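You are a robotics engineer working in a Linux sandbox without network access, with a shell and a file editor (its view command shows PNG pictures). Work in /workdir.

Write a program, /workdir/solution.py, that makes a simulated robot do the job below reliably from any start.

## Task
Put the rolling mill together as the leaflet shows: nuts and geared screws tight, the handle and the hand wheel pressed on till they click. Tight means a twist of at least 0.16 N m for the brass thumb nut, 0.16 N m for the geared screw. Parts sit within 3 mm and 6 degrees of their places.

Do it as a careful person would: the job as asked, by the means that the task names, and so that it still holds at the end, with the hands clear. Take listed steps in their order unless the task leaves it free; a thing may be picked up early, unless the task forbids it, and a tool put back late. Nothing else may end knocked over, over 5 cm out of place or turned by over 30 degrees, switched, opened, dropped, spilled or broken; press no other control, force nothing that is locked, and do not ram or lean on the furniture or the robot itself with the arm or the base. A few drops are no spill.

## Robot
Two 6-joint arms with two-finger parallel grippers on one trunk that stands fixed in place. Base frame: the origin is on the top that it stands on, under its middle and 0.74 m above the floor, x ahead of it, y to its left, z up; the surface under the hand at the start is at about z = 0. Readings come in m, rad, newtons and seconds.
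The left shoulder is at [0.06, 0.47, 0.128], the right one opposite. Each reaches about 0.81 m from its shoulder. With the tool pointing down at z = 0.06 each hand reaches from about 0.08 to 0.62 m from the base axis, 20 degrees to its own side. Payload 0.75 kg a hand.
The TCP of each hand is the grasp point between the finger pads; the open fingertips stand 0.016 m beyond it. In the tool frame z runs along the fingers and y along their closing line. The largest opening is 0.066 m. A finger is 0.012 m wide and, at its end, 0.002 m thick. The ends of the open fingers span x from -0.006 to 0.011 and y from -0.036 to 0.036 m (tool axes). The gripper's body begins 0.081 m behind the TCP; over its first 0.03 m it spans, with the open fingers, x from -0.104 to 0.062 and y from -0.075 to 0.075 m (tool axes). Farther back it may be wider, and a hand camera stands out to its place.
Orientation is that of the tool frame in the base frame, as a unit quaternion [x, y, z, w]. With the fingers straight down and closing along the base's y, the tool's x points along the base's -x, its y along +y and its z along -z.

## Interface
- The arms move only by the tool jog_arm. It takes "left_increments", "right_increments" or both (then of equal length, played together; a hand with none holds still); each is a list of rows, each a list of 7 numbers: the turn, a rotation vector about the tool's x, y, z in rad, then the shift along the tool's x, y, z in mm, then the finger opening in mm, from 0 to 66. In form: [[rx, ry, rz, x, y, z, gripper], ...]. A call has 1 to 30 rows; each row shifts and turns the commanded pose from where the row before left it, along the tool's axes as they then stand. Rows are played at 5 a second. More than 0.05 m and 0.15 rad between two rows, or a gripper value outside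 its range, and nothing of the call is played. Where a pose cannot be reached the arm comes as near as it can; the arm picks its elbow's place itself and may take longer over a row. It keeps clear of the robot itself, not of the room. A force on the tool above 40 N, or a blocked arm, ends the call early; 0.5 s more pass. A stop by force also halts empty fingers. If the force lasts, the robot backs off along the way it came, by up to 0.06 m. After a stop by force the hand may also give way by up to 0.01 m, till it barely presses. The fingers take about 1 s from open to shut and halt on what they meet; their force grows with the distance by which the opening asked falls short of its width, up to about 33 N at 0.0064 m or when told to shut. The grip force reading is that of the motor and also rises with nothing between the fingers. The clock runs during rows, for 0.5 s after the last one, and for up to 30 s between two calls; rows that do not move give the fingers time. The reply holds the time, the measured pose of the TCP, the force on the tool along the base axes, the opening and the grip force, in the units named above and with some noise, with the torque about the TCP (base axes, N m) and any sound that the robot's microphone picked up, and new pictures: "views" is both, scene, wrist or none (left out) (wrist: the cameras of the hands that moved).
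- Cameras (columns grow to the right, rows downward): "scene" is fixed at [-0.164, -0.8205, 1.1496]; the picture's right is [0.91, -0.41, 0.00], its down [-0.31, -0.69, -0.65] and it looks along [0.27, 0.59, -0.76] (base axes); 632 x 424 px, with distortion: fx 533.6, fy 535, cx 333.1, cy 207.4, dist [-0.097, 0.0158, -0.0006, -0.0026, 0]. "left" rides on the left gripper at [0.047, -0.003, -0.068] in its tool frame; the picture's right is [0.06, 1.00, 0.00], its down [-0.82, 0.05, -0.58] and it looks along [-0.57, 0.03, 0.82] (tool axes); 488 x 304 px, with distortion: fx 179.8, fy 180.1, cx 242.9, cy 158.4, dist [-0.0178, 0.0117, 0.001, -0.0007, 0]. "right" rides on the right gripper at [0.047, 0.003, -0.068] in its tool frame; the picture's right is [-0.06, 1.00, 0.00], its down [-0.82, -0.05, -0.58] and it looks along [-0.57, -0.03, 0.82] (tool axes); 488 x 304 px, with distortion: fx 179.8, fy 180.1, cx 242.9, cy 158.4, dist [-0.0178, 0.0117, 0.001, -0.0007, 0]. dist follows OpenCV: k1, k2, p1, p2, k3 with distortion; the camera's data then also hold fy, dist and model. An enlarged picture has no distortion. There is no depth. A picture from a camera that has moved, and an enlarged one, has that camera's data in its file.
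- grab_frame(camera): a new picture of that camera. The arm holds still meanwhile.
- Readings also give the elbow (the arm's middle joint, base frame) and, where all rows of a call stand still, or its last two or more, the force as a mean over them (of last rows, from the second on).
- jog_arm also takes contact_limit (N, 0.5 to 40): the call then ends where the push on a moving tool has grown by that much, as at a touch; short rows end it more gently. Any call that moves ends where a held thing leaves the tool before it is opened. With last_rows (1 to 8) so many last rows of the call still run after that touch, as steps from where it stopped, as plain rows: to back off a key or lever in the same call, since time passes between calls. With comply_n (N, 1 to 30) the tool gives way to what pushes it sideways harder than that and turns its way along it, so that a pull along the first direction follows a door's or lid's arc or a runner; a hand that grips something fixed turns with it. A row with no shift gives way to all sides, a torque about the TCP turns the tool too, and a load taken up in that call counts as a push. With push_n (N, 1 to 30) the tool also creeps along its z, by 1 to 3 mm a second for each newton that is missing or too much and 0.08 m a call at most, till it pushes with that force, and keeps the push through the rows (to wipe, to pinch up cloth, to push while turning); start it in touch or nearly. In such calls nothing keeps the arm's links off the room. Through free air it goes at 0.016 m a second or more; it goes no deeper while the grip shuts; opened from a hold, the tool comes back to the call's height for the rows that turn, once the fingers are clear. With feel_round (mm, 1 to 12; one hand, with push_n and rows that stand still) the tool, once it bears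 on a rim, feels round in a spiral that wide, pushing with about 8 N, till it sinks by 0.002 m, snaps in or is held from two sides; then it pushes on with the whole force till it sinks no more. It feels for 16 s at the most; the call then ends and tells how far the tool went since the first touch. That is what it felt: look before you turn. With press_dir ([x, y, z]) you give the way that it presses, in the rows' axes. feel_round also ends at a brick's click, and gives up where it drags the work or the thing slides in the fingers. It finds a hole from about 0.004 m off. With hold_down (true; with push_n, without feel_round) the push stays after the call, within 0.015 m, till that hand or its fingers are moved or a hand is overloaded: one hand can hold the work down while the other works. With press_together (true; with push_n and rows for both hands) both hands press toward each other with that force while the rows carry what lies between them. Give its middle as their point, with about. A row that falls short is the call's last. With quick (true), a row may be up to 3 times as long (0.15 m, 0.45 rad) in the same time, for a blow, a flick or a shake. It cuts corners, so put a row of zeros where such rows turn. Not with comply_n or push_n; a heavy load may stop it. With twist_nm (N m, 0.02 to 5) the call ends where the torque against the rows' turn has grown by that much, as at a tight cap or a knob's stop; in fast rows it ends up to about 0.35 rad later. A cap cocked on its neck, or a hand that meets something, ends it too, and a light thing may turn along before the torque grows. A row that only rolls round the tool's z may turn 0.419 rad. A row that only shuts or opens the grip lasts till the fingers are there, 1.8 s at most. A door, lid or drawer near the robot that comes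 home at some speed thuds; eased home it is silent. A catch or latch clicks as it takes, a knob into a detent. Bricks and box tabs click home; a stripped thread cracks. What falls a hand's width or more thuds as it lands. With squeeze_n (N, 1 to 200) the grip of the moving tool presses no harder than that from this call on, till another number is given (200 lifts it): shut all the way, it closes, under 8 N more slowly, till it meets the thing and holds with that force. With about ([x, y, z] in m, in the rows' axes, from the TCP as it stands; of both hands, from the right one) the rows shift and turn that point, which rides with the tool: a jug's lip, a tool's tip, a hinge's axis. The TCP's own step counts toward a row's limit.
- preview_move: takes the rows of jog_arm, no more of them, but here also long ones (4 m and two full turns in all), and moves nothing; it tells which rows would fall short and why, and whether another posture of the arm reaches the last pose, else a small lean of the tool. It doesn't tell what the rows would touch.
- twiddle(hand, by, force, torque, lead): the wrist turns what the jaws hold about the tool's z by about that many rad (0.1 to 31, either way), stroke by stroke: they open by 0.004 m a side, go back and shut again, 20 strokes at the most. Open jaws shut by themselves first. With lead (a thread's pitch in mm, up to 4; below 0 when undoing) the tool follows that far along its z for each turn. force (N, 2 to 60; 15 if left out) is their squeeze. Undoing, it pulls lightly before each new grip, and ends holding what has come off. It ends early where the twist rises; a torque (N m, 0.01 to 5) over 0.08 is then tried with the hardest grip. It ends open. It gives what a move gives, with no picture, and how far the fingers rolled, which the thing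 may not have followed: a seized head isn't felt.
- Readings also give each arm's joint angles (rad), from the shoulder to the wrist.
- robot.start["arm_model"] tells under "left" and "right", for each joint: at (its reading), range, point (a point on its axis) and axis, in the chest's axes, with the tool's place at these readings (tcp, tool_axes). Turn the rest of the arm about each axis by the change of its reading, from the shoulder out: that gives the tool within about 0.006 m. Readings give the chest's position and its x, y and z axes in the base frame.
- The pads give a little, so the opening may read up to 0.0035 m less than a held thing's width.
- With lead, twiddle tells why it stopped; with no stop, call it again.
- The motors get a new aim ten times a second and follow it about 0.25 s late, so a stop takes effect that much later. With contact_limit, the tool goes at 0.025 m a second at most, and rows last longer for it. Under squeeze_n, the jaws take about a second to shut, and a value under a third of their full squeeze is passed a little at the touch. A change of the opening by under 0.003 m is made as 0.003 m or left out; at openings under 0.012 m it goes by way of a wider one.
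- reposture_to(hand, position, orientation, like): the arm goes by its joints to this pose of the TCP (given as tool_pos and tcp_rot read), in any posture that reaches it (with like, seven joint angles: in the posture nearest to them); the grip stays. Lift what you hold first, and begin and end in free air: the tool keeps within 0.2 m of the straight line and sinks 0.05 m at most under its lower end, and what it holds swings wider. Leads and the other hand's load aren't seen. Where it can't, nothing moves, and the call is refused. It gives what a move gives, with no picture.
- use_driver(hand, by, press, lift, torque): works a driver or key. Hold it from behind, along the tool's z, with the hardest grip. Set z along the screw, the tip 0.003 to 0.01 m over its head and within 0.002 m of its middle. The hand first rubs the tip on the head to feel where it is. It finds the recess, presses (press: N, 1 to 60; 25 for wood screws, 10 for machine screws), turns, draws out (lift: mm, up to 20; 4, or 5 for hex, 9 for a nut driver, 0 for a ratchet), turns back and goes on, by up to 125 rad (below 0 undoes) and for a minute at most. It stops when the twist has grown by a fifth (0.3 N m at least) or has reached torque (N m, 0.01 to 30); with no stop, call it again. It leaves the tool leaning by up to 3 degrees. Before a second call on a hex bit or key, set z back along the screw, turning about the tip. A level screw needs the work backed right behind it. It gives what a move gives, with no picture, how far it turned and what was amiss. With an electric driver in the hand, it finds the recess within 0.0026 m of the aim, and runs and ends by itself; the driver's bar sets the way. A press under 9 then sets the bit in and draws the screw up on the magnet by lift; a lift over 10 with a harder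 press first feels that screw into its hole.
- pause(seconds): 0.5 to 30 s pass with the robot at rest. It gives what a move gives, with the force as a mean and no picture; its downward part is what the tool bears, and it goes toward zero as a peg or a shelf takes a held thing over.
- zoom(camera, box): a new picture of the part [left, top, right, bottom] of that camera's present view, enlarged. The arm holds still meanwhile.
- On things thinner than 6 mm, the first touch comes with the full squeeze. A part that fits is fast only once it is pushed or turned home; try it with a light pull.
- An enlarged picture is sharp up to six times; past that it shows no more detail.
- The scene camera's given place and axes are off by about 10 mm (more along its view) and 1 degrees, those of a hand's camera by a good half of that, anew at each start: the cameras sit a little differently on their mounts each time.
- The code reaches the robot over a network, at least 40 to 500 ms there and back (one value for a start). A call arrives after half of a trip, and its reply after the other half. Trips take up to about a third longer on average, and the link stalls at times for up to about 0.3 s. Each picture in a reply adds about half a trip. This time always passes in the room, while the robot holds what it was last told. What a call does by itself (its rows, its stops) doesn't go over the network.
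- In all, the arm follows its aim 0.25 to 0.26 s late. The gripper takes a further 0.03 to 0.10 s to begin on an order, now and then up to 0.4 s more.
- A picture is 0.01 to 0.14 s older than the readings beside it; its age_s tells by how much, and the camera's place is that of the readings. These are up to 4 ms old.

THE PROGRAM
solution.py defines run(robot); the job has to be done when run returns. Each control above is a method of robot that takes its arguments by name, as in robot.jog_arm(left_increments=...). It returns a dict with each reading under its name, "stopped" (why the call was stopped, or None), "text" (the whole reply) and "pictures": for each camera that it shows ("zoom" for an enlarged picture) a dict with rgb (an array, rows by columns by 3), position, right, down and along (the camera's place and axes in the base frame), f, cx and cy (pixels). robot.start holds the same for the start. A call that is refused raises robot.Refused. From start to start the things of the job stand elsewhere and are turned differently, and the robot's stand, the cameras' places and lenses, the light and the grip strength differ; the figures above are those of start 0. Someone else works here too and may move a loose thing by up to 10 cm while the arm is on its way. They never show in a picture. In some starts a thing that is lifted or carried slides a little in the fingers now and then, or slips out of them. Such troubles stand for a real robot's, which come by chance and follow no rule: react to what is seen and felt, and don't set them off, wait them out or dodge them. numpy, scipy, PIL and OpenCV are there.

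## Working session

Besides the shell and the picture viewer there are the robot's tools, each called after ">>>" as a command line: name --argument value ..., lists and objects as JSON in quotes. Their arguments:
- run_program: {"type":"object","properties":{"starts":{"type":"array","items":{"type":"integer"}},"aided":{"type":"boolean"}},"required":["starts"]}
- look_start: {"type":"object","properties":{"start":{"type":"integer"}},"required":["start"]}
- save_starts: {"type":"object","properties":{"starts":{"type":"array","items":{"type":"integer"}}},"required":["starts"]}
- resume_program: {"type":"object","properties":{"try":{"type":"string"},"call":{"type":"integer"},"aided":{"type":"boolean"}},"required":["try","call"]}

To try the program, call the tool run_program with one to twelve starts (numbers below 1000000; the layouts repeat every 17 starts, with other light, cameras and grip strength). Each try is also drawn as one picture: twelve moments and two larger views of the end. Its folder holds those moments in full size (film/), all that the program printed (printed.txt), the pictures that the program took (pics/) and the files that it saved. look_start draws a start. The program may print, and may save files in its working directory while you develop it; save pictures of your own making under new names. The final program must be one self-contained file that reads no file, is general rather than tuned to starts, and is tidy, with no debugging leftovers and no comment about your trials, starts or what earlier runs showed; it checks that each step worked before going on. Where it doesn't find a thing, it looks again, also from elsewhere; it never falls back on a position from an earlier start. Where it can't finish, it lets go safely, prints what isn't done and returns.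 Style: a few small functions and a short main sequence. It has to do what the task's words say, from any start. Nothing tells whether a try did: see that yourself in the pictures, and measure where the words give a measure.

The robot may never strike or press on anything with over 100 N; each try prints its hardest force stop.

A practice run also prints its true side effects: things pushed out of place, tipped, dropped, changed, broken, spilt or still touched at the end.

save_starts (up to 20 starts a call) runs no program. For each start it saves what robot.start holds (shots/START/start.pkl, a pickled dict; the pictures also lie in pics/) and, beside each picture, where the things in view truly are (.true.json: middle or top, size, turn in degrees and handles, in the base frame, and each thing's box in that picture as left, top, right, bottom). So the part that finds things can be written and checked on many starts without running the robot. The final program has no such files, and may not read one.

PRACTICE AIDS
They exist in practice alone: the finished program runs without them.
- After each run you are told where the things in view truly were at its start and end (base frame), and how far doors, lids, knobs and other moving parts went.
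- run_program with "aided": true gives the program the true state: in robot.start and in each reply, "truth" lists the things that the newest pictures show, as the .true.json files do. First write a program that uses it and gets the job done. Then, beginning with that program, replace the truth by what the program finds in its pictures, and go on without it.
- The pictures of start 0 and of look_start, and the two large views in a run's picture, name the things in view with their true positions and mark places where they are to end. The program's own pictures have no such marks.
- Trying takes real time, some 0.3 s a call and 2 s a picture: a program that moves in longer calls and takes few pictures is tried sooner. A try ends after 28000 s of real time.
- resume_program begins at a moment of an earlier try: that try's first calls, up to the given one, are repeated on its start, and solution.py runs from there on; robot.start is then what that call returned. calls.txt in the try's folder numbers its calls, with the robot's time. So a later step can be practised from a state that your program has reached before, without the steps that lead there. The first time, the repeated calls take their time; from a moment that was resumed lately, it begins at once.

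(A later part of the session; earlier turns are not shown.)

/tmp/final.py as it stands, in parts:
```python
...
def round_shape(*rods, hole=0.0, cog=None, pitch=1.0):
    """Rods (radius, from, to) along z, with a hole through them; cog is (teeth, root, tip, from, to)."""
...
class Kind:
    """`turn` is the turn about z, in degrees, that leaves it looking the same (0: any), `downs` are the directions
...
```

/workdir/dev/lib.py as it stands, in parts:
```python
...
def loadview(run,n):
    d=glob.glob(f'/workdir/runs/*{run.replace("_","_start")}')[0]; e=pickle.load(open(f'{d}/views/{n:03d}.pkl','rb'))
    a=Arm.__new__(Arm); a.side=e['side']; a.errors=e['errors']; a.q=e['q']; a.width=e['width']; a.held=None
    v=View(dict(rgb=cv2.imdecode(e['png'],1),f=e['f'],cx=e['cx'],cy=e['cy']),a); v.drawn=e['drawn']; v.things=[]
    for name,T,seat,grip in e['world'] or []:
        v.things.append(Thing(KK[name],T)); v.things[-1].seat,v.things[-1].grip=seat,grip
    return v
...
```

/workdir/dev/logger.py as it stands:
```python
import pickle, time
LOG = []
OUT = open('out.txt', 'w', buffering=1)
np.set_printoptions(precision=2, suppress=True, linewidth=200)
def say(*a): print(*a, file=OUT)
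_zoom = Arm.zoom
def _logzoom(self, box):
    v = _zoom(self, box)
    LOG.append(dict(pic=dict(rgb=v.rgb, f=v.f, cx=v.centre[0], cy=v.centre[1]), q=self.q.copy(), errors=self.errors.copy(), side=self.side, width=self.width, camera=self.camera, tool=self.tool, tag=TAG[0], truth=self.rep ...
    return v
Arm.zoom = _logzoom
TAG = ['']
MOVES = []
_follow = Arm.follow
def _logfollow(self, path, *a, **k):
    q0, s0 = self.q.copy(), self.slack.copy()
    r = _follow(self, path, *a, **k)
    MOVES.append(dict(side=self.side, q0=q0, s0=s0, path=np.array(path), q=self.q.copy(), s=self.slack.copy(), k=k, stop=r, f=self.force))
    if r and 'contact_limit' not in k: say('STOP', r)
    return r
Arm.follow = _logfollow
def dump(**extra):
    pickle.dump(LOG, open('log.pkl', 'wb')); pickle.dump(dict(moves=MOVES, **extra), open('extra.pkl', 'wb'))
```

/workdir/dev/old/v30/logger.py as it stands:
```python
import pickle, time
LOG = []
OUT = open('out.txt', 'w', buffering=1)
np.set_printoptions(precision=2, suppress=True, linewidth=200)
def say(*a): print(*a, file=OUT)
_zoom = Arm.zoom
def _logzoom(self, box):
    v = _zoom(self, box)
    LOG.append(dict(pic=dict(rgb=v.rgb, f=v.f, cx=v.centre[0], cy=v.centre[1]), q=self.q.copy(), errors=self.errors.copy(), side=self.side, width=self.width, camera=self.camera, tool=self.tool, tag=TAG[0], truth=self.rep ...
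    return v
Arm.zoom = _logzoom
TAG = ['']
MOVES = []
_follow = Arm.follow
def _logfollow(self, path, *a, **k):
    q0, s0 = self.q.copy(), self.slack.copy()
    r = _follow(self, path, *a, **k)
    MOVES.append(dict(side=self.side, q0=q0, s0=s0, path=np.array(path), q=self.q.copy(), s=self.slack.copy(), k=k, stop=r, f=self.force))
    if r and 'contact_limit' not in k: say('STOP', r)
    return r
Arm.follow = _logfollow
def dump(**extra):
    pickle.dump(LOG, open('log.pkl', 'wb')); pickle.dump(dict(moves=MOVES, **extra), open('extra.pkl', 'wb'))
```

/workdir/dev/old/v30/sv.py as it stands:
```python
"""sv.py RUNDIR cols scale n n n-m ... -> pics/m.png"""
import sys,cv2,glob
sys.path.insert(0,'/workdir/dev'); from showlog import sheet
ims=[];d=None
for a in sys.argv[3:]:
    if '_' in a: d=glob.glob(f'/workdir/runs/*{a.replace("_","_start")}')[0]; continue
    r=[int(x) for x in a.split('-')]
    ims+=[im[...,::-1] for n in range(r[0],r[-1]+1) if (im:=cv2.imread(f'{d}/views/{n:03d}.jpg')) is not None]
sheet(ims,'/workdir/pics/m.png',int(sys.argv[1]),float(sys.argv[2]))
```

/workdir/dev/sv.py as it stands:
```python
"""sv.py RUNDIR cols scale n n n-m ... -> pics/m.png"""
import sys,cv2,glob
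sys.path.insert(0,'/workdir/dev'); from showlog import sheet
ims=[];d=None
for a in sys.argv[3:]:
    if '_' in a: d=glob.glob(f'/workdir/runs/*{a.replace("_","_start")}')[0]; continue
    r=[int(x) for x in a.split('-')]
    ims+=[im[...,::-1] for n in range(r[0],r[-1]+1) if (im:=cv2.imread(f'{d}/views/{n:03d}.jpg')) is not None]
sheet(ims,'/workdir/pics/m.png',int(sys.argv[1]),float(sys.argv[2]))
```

```bash
cd /workdir/dev; cat view.py; sed -n 243,300p ../runs/031_start116/out.txt | cut -c1-200
```

```text
# ---------------------------------------------------------------- pictures, and shapes fitted to them

class View:
    """A picture without distortion. Poses called `seen` lead from a thing's axes to the camera's."""

    def __init__(self, picture, arm=None):
        rgb, self.f = picture['rgb'], float(picture['f'])
        self.centre = np.array([picture['cx'], picture['cy']], float)
        if arm:
            self.arm, self.q, self.width = arm, arm.q, arm.width
        self.rgb, self.size = rgb, np.array(rgb.shape[1::-1])
        self.tone = cv2.GaussianBlur(np.sqrt(rgb.astype(np.float32) + 6) * 16, (0, 0), 0.7)
        self.maps = {}

    @staticmethod
    def any():
        """A blank picture of a hand's camera, to tell what it would show."""
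        view = View(dict(rgb=np.zeros((1, 1, 3)), f=180, cx=243, cy=158))
        view.size = np.array([488, 304])
        return view

    def grain(self):
        """How much the tone rises from pixel to pixel where the picture shows nothing."""
        return np.median(np.linalg.norm(self.tone[2::3, ::3] - self.tone[:-2:3, ::3], axis=2)) / 2

    def project(self, points):
        return self.centre + self.f * points[..., :2] / np.maximum(points[..., 2:], 1.0)

    @property
    def camera(self):
        return forward(self.q + self.arm.errors[:6], self.arm.side)[0] @ self.arm.mount

    def blockers(self, things):
        """The fingers and these things, as (shape, seen)."""
        back = inv(self.camera)
        return [(jaw_shape(self.width), inv(self.arm.mount))] + [(thing.kind.shape, back @ thing.pose) for thing in things]

    def shows(self, points, margin=3):
        pixels = self.project(points)
        return (points[..., 2] > 10) & (pixels > margin).all(-1) & (pixels < self.size - 1 - margin).all(-1)

    def edges(self, shape, seen, others=(), most=600):
        """The shape's edge points that are in sight; others are (shape, seen) of things that may hide it."""
        eye = inv(seen)[:3, 3]
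        points, tangents = shape.outline(eye)
        keep = np.flatnonzero(self.shows(apply(seen, points)))
        keep = keep[np.linspace(0, len(keep) - 1, min(len(keep), 2 * most)).astype(int)]
        keep = keep[np.abs((unit(points[keep] - eye) * tangents[keep]).sum(1)) < 0.985]
        for other, where in [(shape, seen), *others]:
            if len(keep) and other.solids:
                nearer = points[keep] + unit(eye - points[keep]) * (0 if other is shape else 3.5)
                keep = keep[~other.hides(apply(inv(where) @ seen, nearer), inv(where)[:3, 3])]
        return points[keep], tangents[keep]

    def trace(self, points, tangents, seen):
        """Pixels of edge points, and the normals of the edges in the picture."""
        pixels = self.project(apply(seen, points))
        along = unit(self.project(apply(seen, points + 0.1 * tangents)) - pixels)
        return pixels, along[:, ::-1] * [-1, 1]

    def colours(self, shape, poses, others, n=21):
        """The logs of red, green and blue at points in and round a thing, and for each of its poses which of them it covers."""
        pixels = self.project(apply(poses[0], shape.skin))
        pixels = pixels.min(0) + np.ptp(pixels, axis=0) * (np.indices((n, n)).reshape(2, -1).T / (n - 1) - 0.15) / 0.7
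        rays = unit(np.c_[(pixels - self.centre) / self.f, np.ones(len(pixels))])
        shown, before = self.shows(2000 * rays), rays * (np.linalg.norm(apply(poses[0], shape.ball[0])) - shape.ball[1] / 2)
        for other, where in others:
            shown &= ~other.hides(apply(inv(where), before), inv(where)[:3, 3])
        covers = [shape.hides(apply(inv(seen), 2000 * rays), inv(seen)[:3, 3])[shown] for seen in poses]
        return np.log(self.rgb[tuple(pixels[shown].astype(int).T[::-1])] + 10.0).T, covers

    def has_colour(self, kind, seen, others=()):
        """Whether the outline of a thing is filled with the colour of its kind, set against what lies round it."""
        if kind.colour is None or not self.shows(apply(seen, kind.shape.ball[0]), -20):
            return kind.colour is None
        logs, (inside,) = self.colours(kind.shape, [seen], others)
        if min(inside.sum(), (~inside).sum()) < 15:
            return False
        (r, g, b), around = logs[:, inside], logs[:, ~inside]
        (cool, warm), red = np.percentile(r - b, (25, 60)), np.median(r - g)
        warmer, lighter = warm - np.median(around[0] - around[2]), np.median(g) - np.median(around[1])
        glare = np.median(r) > 5.5 or np.median(r) > 5.3 and lighter > 0.08 and np.percentile(r - b, 90) > warm + 0.08
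        return {'brass': red < 0.65 and (warm > 0.55 and warmer > 0.2 or glare), 'red': red > 0.55, 'blue': warm < -0.1,
                'black': cool < 0.42 and lighter < (0.15 if kind is SCREW else -0.1), 'steel': cool < 0.3 and lighter > -0.6}[kind.colour]

    def edge_maps(self, scale, floor=2.0):
        """For each of eight directions, how clearly an edge runs that way near each pixel of a smaller copy."""
        if scale not in self.maps:
            small = cv2.resize(self.tone, None, fx=1 / scale, fy=1 / scale, interpolation=cv2.INTER_AREA)
            gx, gy = cv2.Sobel(small, -1, 1, 0) / 8, cv2.Sobel(small, -1, 0, 1) / 8
            xx, yy, xy = (gx * gx).sum(2), (gy * gy).sum(2), (gx * gy).sum(2)
            power, way = xx + yy, np.arctan2(2 * xy, xx - yy) / 2
            clear = power / (power + 0.5 * cv2.blur(power, (7, 7)) + 4 * np.median(power) + floor)
            maps = [(clear * np.cos(way - k * np.pi / 8) ** 12).astype(np.float32) for k in range(8)]
            self.maps[scale] = np.array([cv2.GaussianBlur(cv2.dilate(m, np.ones((2, 2))), (0, 0), 0.8) for m in maps])
        return self.maps[scale]

    def slide(self, points, tangents, seen, reach, scale):
        """Slide the edges over the picture by up to `reach` pixels: the best score and the pose that gives it."""
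        maps, r = self.edge_maps(scale), int(np.ceil(reach / scale))
        if (scale, r) not in self.maps:
            self.maps[scale, r] = np.pad(maps, ((0, 0), (r, r), (r, r)), constant_values=0.15)
        pixels, normals = self.trace(points, tangents, seen)
        ways = np.round(np.arctan2(normals[:, 1], normals[:, 0]) * 8 / np.pi).astype(int) % 8
        cells = np.clip(np.round((pixels + 0.5) / scale).astype(int), 0, np.array(maps.shape[:0:-1]) - 1)
        windows = np.lib.stride_tricks.sliding_window_view(self.maps[scale, r], (2 * r + 1, 2 * r + 1), (1, 2))
        score = windows[ways, cells[:, 1], cells[:, 0]].mean(0)
        row, column = np.unravel_index(score.argmax(), score.shape)
        middle = apply(seen, points.mean(0))
        moved = middle + np.array([column - r, row - r, 0]) * scale * middle[2] / self.f
        return score.max(), nudge(np.r_[0, 0, 0, np.cross(unit(middle), unit(moved))]) @ seen

    def crossings(self, pixels, normals, reach):
        """Along each normal: the places of the colour steps within reach, and their strengths."""
        s = np.arange(-reach - 2, reach + 3, dtype=np.float32)
        along = normals[:, ::-1] * [1, -1]
        profile = 0
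        for t in (-1.5, 0, 1.5):
            grid = ((pixels + t * along)[:, None] + s[:, None] * normals[:, None]).astype(np.float32)
            profile = profile + cv2.remap(self.tone, grid[..., 0], grid[..., 1], cv2.INTER_LINEAR, borderMode=cv2.BORDER_REPLICATE) / 3
        rise = np.linalg.norm(profile[:, 2:] - profile[:, :-2], axis=2) / 2
        a, b, c = rise[:, :-2], rise[:, 1:-1], rise[:, 2:]
        floor = 1.0 + 2.0 * min(np.median(rise), 2.5 * self.grain)
        strength = np.where((b > a) & (b >= c), b * b / (b * b + floor ** 2 + 0.1 * b.max(1, keepdims=True) ** 2), 0)
        return s[2:-2] + np.clip(0.5 * (a - c) / np.minimum(a - 2 * b + c, -1e-6), -0.5, 0.5), strength

    def fit(self, shape, seen, spread, others=(), reaches=(8, 4, 2.5), prior=None):
        """Pull the shape's edges onto the picture's. `spread` is the covariance of the prior, as a step in the
        shape's axes. Gives the pose, the information that the picture adds and the share of edges that were met."""
        prior, stiff = seen if prior is None else prior, np.linalg.inv(spread)
        for reach in reaches:
            points, tangents = self.edges(shape, seen, others)
            if len(points) < 12:
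                return seen, np.zeros((6, 6)), 0.0
            pixels, normals = self.trace(points, tangents, seen)
            places, strength = self.crossings(pixels, normals, int(np.ceil(reach)) + 1)
            for width in np.geomspace(reach * 0.6, max(reach * 0.25, 0.7), 4):
                inside = apply(seen, points)
                gaps = places - ((self.project(inside) - pixels) * normals).sum(1, keepdims=True)
                votes = strength / (1 + (gaps / width) ** 2) ** 2
                pick = np.arange(len(points)), votes.argmax(1)
                slope = np.c_[normals, -(normals * inside[:, :2]).sum(1) / inside[:, 2]] * self.f / inside[:, 2:] @ seen[:3, :3]
                J = np.c_[slope, np.cross(points, slope)]
                weights = votes[pick] * min(1, 40 / len(points)) / max(0.7, 0.15 * self.f / inside[:, 2].mean()) ** 2
                info = J.T * weights @ J
                seen = seen @ nudge(np.linalg.solve(info + stiff, J.T * weights @ gaps[pick] - stiff @ step_of(inv(prior) @ seen)))
        return seen, info, float(np.mean((strength * (np.abs(gaps) < max(1.2, 0.3 * self.f / inside[:, 2].mean()))).max(1) > 0.35))


[493 870s v162] PLAN thumb nut [389. -46.   7.] right 0.6 w 21.6 tilt 7 8 drop 7.5 direct 
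[496 882s v163]   identify thumb nut ('thumb nut', 0.85, array([0.03, 1.2 , 0.54]), 3)
[502 889s v164]   at part 0.78 [ 0.4 -0.1  0.5  0.1  0.3  0. ] [-0.2  0.1 -2.3]
[503 890s v164]   gripped 21.3 of 21.6 force 33.0
[504 893s v164]    > jog_arm stopped in row 6 (right hand): the held thing left the tool; the commanded pose is now the measured one
[504 893s v164] MISHAP the thumb nut slipped out of the fingers [388. -46.  63.]
[513 916s v167]   identify thumb nut ('thumb nut', 0.68, array([-0.92, -1.52, -0.15]), 2)
[513 916s v167] search 0 [('thumb nut', [428.0, -47.0, 7.0], 0.68, 2)]
[513 916s v167] PLAN thumb nut [428. -47.   7.] right 1.3 w 21.6 tilt 14 15 drop 7.5 direct 
[517 926s v168]   at part 0.89 [ 0.7  0.5  0.6  0.1  0.1 -0.1] [0.7 0.7 1.5]
[518 927s v168]   gripped 21.7 of 21.6 force 33.2
[520 930s v169]   in hand 0.93 21.7 [-0.1 -0.8  0.6 -2.6  0.1 -0. ]
[524 936s v171]   look True mill 0.77 [ 0.1 -0.6  0.8 -0.1 -0.4 -0. ] load 0.85 [-0.  -0.2 -0.  -0.1  0.1 -0. ] [ 0.7  -0.27 26.93]
[525 938s v171]   near [ 0.05  0.59 17.66] 0.06
[526 940s v171]   sink [-0.47  0.31 10.76] to 9 [4.8 6.7 2. ]
[527 941s v171]   sink [-0.21  0.54  5.83] to 6.0 [5.8 7.8 0.7]
[533 952s v173]      guesses [(0.42, [0.2, -0.2, -1.9]), (0.29, [-2.5, -0.3, 4.4]), (0.26, [1.3, 0.1, 7.8])]
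[533 952s v173]   inspect 0.42 [ 0.05  0.3  -1.88] [ 0.6 -0.7  0. ]
[536 957s v174]   over right 0.74 [ 3.6 -0.5 -0.8 -0.2  0.8  0. ]
[542 966s v174] MISHAP the fingers missed the head
[547 972s v176]      guesses [(0.62, [1.4, -0.0, -2.6]), (0.55, [1.2, -1.0, -1.8]), (0.39, [0.8, -0.3, 7.1]), (0.23, [-0.4, 0.7, 14.5]), (0.2, [0.5, 0.0, 13.6])]
[547 972s v176]   inspect 0.62 [-0.67  1.02 -2.6 ] [ 2.8 -1.5 -0. ]
[550 978s v177]   over right 0.78 [ 0.4  1.7  0.1  0.4  0.  -0. ]
[555 988s v177]   stroke [ 1.1 -0.2 -2.4] 5.2 False w 21.3 twist -0.03 [ 0.07 -0.63  3.8 ]
[563 1001s v177]   stroke [-0.2 -0.1  1.5] 10.4 False w 21.3 twist 0.01 [-0.81 -0.28 -0.69]
[568 1011s v177]   stroke [-0.3 -0.1  0.5] 15.6 False w 22.0 twist -0.03 [ 0.35 -0.75 -0.59]
[573 1022s v177]   stroke [-0.1 -0.2 -0.7] 20.8 False w 21.3 twist 0.03 [-0.47  0.37 -0.04]
[578 1031s v177]   stroke [ 0.3 -0.8 -0.5] 26.0 False w 21.3 twist -0.01 [-0.84 -0.64 -2.18]
[583 1041s v177]   stroke [-0.4 -0.3  2. ] 31.2 False w 21.3 twist 0.04 [-0.45  0.32 -2.14]
[593 1060s v177]   stroke [-0.  -0.4  2.6] 36.4 False w 21.3 twist 0.04 [ 0.16 -0.06  0.01]
[599 1078s v177]   stroke [-0.3  0.4  3.3] 41.5 True w 21.3 twist 0.0 [ 0.5  -0.16 -3.52]
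[616 1096s v177]   pulled 0.01 [0.01, -0.01, 0.04, 0.03, 0.06, 0.06, 0.02, -0.01, 0.07, 0.05] 21.0
[616 1096s v177]   stroke [ 0.6 -0.7 -2.2] 42.0 False w 21.0 twist 0.05 [ 2.45 -1.15  2.87]
[626 1117s v177]   stroke [-0.2 -1.5  0.4] 47.2 True w 21.3 twist 0.01 [ 0.24 -1.78 -2.44]
[643 1135s v177]   pulled 0.01 [0.05, 0.02, 0.0, 0.05, -0.02, 0.05, -0.01, 0.0, 0.0, 0.02] 21.0
[643 1135s v177]   stroke [ 0.9  0.5 -2.4] 47.6 False w 21.0 twist 0.02 [ 1.62 -1.01  2.45]
[649 1153s v177]   stroke [ 0.5  0.8 -1.6] 52.8 True w 21.3 twist 0.02 [ 0.26 -0.46  1.02]
[663 1168s v177]   pulled 0.03 [0.06, 0.04, 0.04, -0.01, 0.02, -0.0, -0.02, 0.02, 0.01, 0.01] 21.0
[663 1168s v177]   stroke [ 1.1  0.2 -2.2] 53.3 False w 21.0 twist 0.01 [ 1.24 -1.16  2.89]
[669 1185s v177]   stroke [ 0.4  0.9 -1.7] 58.5 True w 21.3 twist 0.01 [ 0.12 -0.68  1.69]
[683 1199s v177]   pulled 0.0 [0.01, 0.01, 0.05, 0.02, -0.01, 0.02, 0.04, -0.0, 0.02, 0.03] 21.0
[683 1199s v177]   stroke [ 0.2  0.3 -1.6] 58.9 False w 21.0 twist 0.03 [ 2.15 -0.73  1.27]
[692 1218s v177]   stroke [-0.1  0.6  0.1] 64.1 True w 22.0 twist 0.03 [ 0.03 -0.47  1.46]
[706 1233s v177]   pulled 0.01 [-0.02, 0.03, 0.03, 0.01, 0.03, 0.03, -0.0, -0.01, 0.02, 0.01] 21.0
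[706 1233s v177]   stroke [-0.1  0.5 -2. ] 64.6 False w 21.0 twist 0.01 [ 0.05 -0.88  2.08]
[712 1249s v177]   stroke [-0.  -0.7 -0.5] 69.8 True w 22.0 twist -0.0 [-0.74 -0.47  0.67]
[718 1258s v179]      guesses [(0.66, [-0.1, -0.2, -3.3]), (0.45, [-0.2, -1.8, -0.6]), (0.41, [-0.1, -0.4, 6.3]), (0.23, [0.7, -0.2, 12.7]), (0.23, [0.5, -0.3, 12.9])]
[718 1258s v179]   inspect 0.66 [ 0.37  0.34 -3.3 ] [ 2.3  0.7 -0. ]
[721 1264s v180]   over right 0.77 [ 0.9 -0.2  0.2 -3.2 -0.3 -0. ]
[727 1274s v180]   stroke [-0.1  0.4  1.8] 5.2 False w 21.3 twist 0.02 [-0.68  1.75  0.66]
[732 1283s v180]   stroke [ 0.6 -0.6  2.4] 10.4 False w 21.3 twist -0.0 [-0.29  1.01 -1.74]
[741 1298s v180]   stroke [0.5 0.7 1.2] 15.6 False w 21.3 twist -0.03 [-0.85  1.09  0.99]
[746 1307s v180]   stroke [-0.1  1.3  1. ] 20.8 False w 21.3 twist 0.02 [-0.94  0.46 -1.59]
[751 1317s v180]   stroke [-0.3  0.6  1.5] 25.9 False w 21.3 twist -0.02 [-1.17  1.09 -2.8 ]
[758 1329s v180]   stroke [ 0.8 -0.  -0.6] 31.1 False w 21.3 twist -0.0 [-1.31  1.89  0.23]
[764 1342s v180]   stroke [1.2 0.6 0.3] 36.3 False w 21.3 twist -0.03 [-0.55  1.05 -0.71]
[774 1365s v180]   stroke [-0.6 -0.4  1.9] 41.5 True w 21.3 twist 0.03 [-0.49 -0.58 -2.29]
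[792 1384s v180]   pulled 0.0 [-0.01, 0.02, 0.02, -0.02, 0.02, 0.01, 0.03, 0.01, -0.0, 0.01] 21.0
```

```bash
cd /workdir/dev; export OMP_NUM_THREADS=1 OPENBLAS_NUM_THREADS=1; sed -n 1,75p kinds.py; grep -n "def round_shape" -A22 parts.py; grep -an "thumb nut" ../runs/031_start115/out.txt | cut -c1-180; python sv.py 3 1 031_116 163-164 031_115 205-212 031_116 153-154
```

```text
# ---------------------------------------------------------------- the kinds of things

class Kind:
    """`turn` is the turn about z, in degrees, that leaves it looking the same (0: any), `downs` are the directions
    in which it may rest on a top, the usual one first, and `rough` is its look from afar."""

    def __init__(self, name, shape, colour, turn, downs=(-Z,), count=1, look=None, flips=False):
        self.name, self.shape, self.colour, self.turn, self.count = name, shape, colour, turn, count
        self.look, self.rough, self.flips = look or shape, shape, flips
        self.phases = np.arange(-1, 2) * 120 / look.teeth if look else (0,)
        self.rests = [self.grounded(down) for down in downs]

    def grounded(self, down):
        """The pose in which the thing stands on z = 0 with this direction down and its middle over the origin."""
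        T = pose(turn=Rotation.align_vectors([-Z], [down])[0].as_matrix())
        return shift(*-apply(T, self.shape.ball[0])[:2], -apply(T, self.shape.points)[:, 2].min()) @ T

    def short_of(self, rest, up):
        """A pose between a rest and the one with this direction up, from which the thing still topples into that rest."""
        points, side = apply(rest, self.shape.points), unit(rest[:3, :3] @ up * [-1, -1, 0])
        steady = np.degrees(np.arctan2((points[points[:, 2] < 1.5] @ side).max(), apply(rest, self.shape.ball[0])[2]))
        turn = spin(unit(np.cross(rest[2, :3], up)), min(22, 0.6 * steady, angle(rest[2, :3], up)))
        return self.grounded(-turn[:3, :3] @ rest[2, :3])

    def leanings(self):
        """Rests about 15 degrees apart, in all directions that look different."""
        return [self.grounded(spin(Z, turn)[:3, :3] @ spin(Y, tilt)[:3, :3] @ -Z) for tilt in range(0, 91 if self.flips else 181, 15)
                for turn in np.linspace(0, self.turn, max(1, round(self.turn / 17 * np.sin(np.radians(tilt)))), endpoint=False)]

    def headings(self, rest, step):
        """The turns about the vertical that look different in this rest."""
        upright, level = abs(rest[2, 2]) > 0.999, abs(rest[2, 2]) < 0.01
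        return np.arange(0, (self.turn or step) if upright else 180 if level and self.flips else 360, step)


class Thing:
    def __init__(self, kind, where):
        self.kind, self.pose, self.seat, self.grip = kind, where, None, None
        self.share, self.evidence, self.explains, self.sure = 0.0, -np.inf, 0.0, False

    @property
    def middle(self):
        return apply(self.pose, self.kind.shape.ball[0])


FRAME = Kind('frame', frame_shape(), 'blue', 360)
ROBOT = Kind('robot', robot_shape(), 'black', 360)
WALL = Kind('wall', wall_shape(), None, 360)
UNSEEN = Kind('unseen', unseen_shape(), None, 360)
LEAFLET = Kind('leaflet', leaflet_shape(), None, 360)
SHORT = Kind('short bearing', block_shape(22, False, True), 'brass', 180, (-Z, X, Y, Z), 2)
TALL = Kind('tall bearing', block_shape(35, True, True), 'brass', 180, (-Z, X, Y), 2, flips=True)
BLACK = Kind('pressure block', block_shape(18, True, False), 'black', 180, (-Z, X, Y, Z), 2)
PLAIN = Kind('plain roller', roller_shape((7, 32, 70), (4.9, 70, 88.5)), 'steel', 0, (X,))
GROOVED = Kind('grooved roller', roller_shape((7, 32, 64)), 'steel', 0, (X,))
TABLE = Kind('feed table', table_shape(), 'steel', 180, (-Z, (0, 0.97, -0.25), (0.95, 0, -0.32), Z))
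GUARD = Kind('gear guard', guard_shape(), 'brass', 360, (-Z, X, -X, (0, 0.98, 0.186), (0, -0.98, 0.186)))
BRIDGE = Kind('bridge', bridge_shape(), 'red', 180, (-Z, (0, 0.695, 0.72), (0.477, 0, 0.879)))
WASHER = Kind('washer', round_shape((8.8, 0, 2), hole=3.9), 'steel', 0, count=2, flips=True)
NUT = Kind('thumb nut', round_shape((8, 0, 3), (10.8, 3, 14), hole=3.1), 'brass', 0, (-Z, X, Z), 2)
SCREW = Kind('geared screw', round_shape((4.9, 0, 20), (7.9, 20, 40.5), (23.4, 40.5, 52)), 'black', 0, (-Z, (0.91, 0, -0.42), Z), 2,
             round_shape((4.9, 0.8, 20), (7.9, 20, 40.8), cog=(24, 22.2, 24.5, 40.8, 51.8)))
GEAR = Kind('brass gear', round_shape((23.4, 0, 12), (8.9, 12, 20), (4, 20, 30)), 'brass', 0, (-Z, (0.7, 0, 0.72)),
            look=round_shape((8.85, 11.8, 20), (3.95, 20, 29), cog=(24, 22.2, 24.5, 0.8, 11.8)))
HANDLE = Kind('handle', handle_shape(), 'black', 180, (Y, -Z, Z))
WHEEL = Kind('hand wheel', round_shape((9.5, 0, 10.3), (28, 10.3, 21.6), hole=5.3), 'black', 0, (X, Z, (0.48, 0, -0.88)),
             look=round_shape((9.5, 0, 10.3), hole=5.3, cog=(18, 27.3, 28.7, 10.3, 21.6)))
PARTS = (SHORT, PLAIN, TALL, GROOVED, BLACK, TABLE, GUARD, BRIDGE, WASHER, NUT, SCREW, GEAR, HANDLE, WHEEL)


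def twins(kind):
    """The kinds that look like this one from afar."""
    return (SHORT, TALL) if kind in (SHORT, TALL) else (kind,)


84:def round_shape(*rods, hole=0.0, cog=None, pitch=1.0):
85-    """Rods (radius, from, to) along z, with a hole through them; cog is (teeth, root, tip, from, to)."""
86-    s = Shape(pitch)
87-    for radius, *span in rods:
88-        s.rod(radius, span)
89-    if cog:
90-        s.teeth, root, tip, *span = cog
91-        s.rod(root, span, edges=False)
92-        t = (np.arange(s.teeth)[:, None] + [-0.38, -0.13, 0.13, 0.38]).ravel() * 2 * np.pi / s.teeth
93-        r = np.tile([root, tip, tip, root], s.teeth)
94-        for level in span:
95-            corners = np.c_[r * np.cos(t), r * np.sin(t), np.full(len(t), level)]
96-            s.path(*corners, corners[0])
97-    for level in (s.points[:, 2].min(), s.points[:, 2].max()) if hole else ():
98-        s.ring(Z * level, hole)
99-    return s
100-
101-
102-def roller_shape(*ends):
103-    return round_shape((16.6, -76.7, -65.6), (7, -65.6, -32), (16, -32, 32), *ends, pitch=1.5)
104-
105-
106-def handle_shape():
13:[83 157s v39] world [('robot', [54.0, 0.0, 130.0], 0.0), ('wall', [350.0, 675.0, 400.0], 0.0), ('wall', [760.0, 50.0, 400.0], 0.0), ('frame', [310.0, 37.0, 76.0], 0.0), ('roller
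234:[424 896s v161] PLAN thumb nut [115.  79.   7.] left 0.3 w 21.6 tilt 0 0 drop 7.5 direct 
235:[427 908s v162]   identify thumb nut ('thumb nut', 0.8, array([ 0.7 , -0.12,  0.16]), 0)
261:[516 1066s v171] PLAN thumb nut [129. -14.   8.] right 0.5 w 21.6 tilt 8 8 drop 7.5 direct 
262:[519 1078s v172]   identify thumb nut ('thumb nut', 0.85, array([ 1.35, -0.17,  0.29]), 3)
268:[526 1092s v174] MISHAP the thumb nut slipped out of the fingers [138. -14. 222.]
269:[534 1118s v177]   identify thumb nut ('thumb nut', 0.22, array([ 5.49, -0.39,  2.4 ]), 42)
270:[534 1118s v177] odd thumb nut [([205.0, -224.0, 23.0], 0.22, 48), ([209.0, -103.0, 19.0], 0.38, 93), ([110.0, -176.0, 14.0], 0.36, 126), ([212.0, -102.0, 19.0], 0.36, 41), ([1
272:[539 1133s v179] odd thumb nut [([106.0, -192.0, 11.0], 0.54, 69), ([205.0, -224.0, 23.0], 0.56, 48), ([214.0, -98.0, 18.0], 0.49, 69), ([273.0, 118.0, 22.0], 0.35, 85), ([210.
274:[604 1278s v210]   identify thumb nut ('thumb nut', 0.71, array([ 1.51, -2.66, -0.04]), 3)
275:[604 1278s v210] survey 1 [('geared screw', [348.0, -220.0, 38.0], np.float64(0.79), 1), ('hand wheel', [262.0, -320.0, 38.0], np.float64(0.78), 89), ('brass gear', [265.0, -39
276:[604 1278s v210] PLAN thumb nut [ 107. -208.    6.] right 1.2 w 21.6 tilt 13 15 drop 7.5 direct 
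```

View /workdir/pics/m.png

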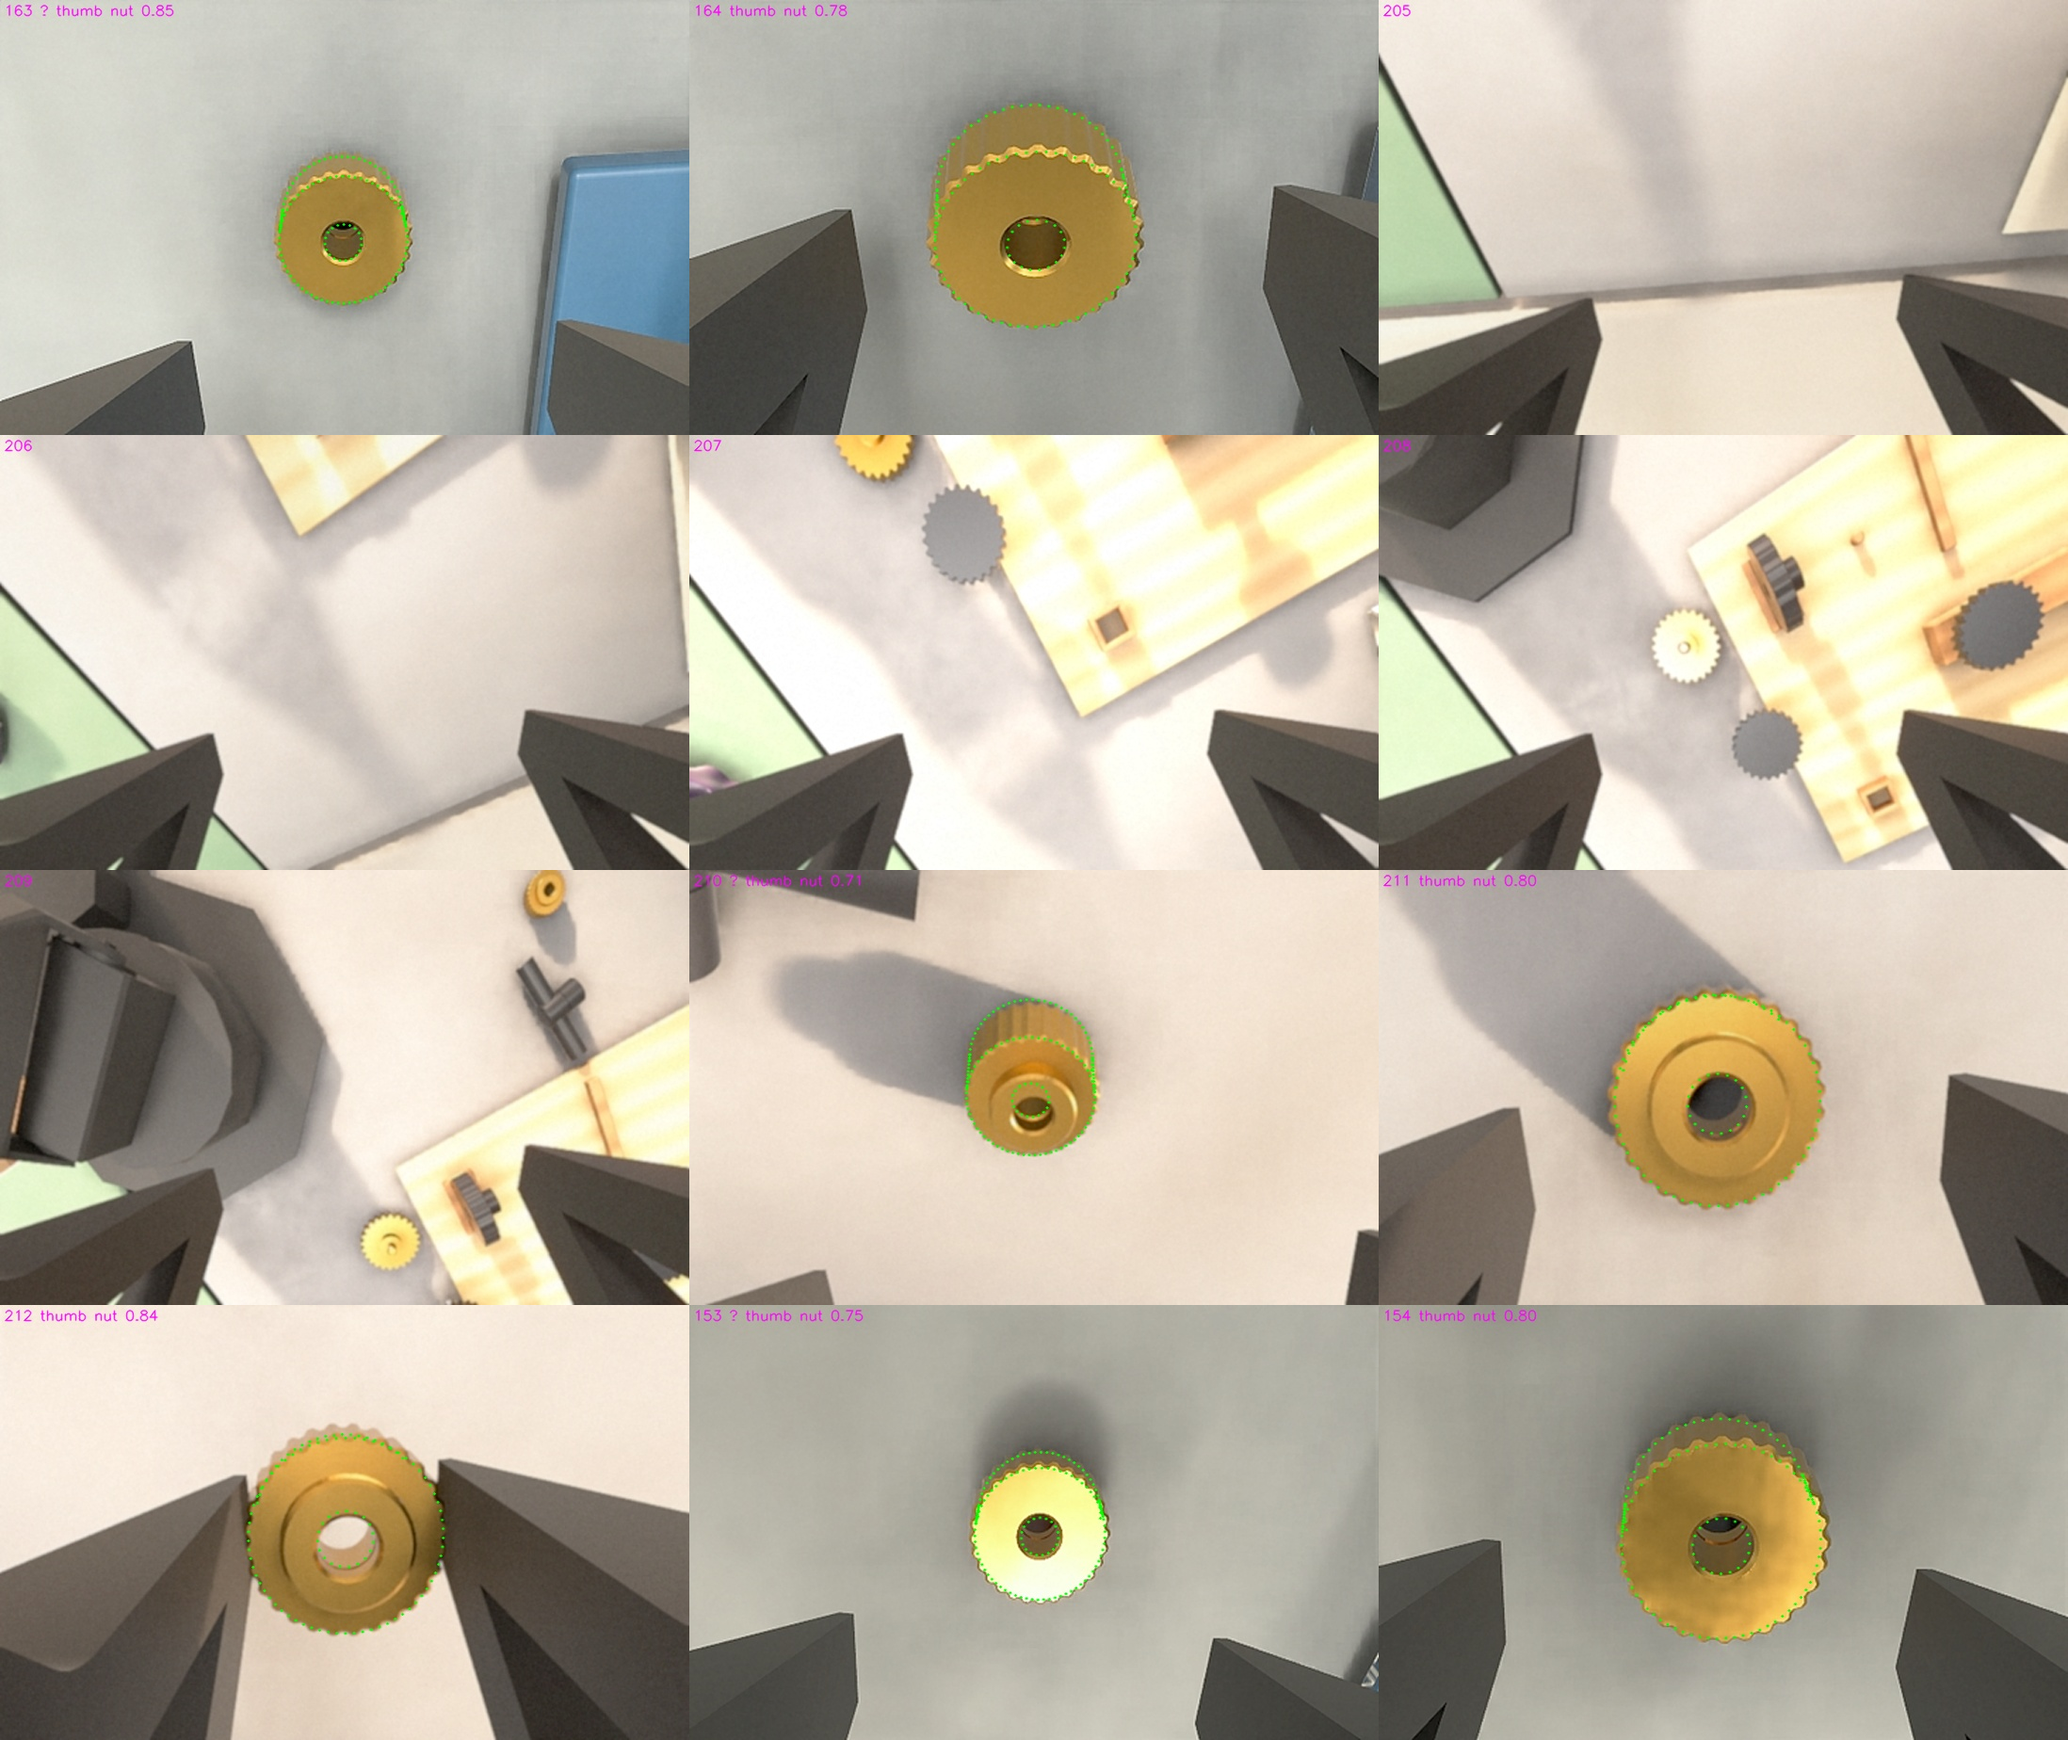

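```bash
cd /workdir/dev; export OMP_NUM_THREADS=1 OPENBLAS_NUM_THREADS=1; nproc; cat > t37.py <<'E'
from lib import *
from multiprocessing import Pool
def mk(r,h,R=10.8,hole=3.1): return Kind('thumb nut', round_shape((r, 0, h), (R, h, 14), hole=hole), 'brass', 0, (-Z, X, Z), 2)
for run,n in (('031_116',167),('031_116',168),('031_115',210),('031_115',211)):
    v=loadview(run,n); d=v.drawn[-1]; 
    print(run,n,[type(x) for x in d])
    break
E
python t37.py; grep -n "drawn" harness.py logger.py | head
```

```text
1
031_116 167 [<class 'str'>, <class 'numpy.ndarray'>, <class 'float'>]
harness.py:27:        for k, (name, shape, seen, share, others) in enumerate(v.drawn):
harness.py:31:        if not v.drawn: cv2.putText(im, f'{n}', (4, 16), 0, .5, (255, 0, 255), 1, cv2.LINE_AA)
harness.py:34:                         drawn=[(d[0], d[2], d[3]) for d in v.drawn], world=v.world), open(f'views/{n:03d}.pkl', 'wb'))
harness.py:41:    v.drawn, v.errors, v.world = [], self.errors.copy(), world_of(CELL[0]) if CELL else None
harness.py:47:    view.drawn.append((kind.name, kind.look, r[0], r[2], others)); return r
harness.py:50:    t = _recognise(view, kinds, middle, hiding, *a, **k); view.drawn.clear()
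harness.py:51:    if t: view.drawn.append(('? ' + t.kind.name, t.kind.look, inv(view.camera) @ t.pose, t.share, view.blockers(hiding)))
```

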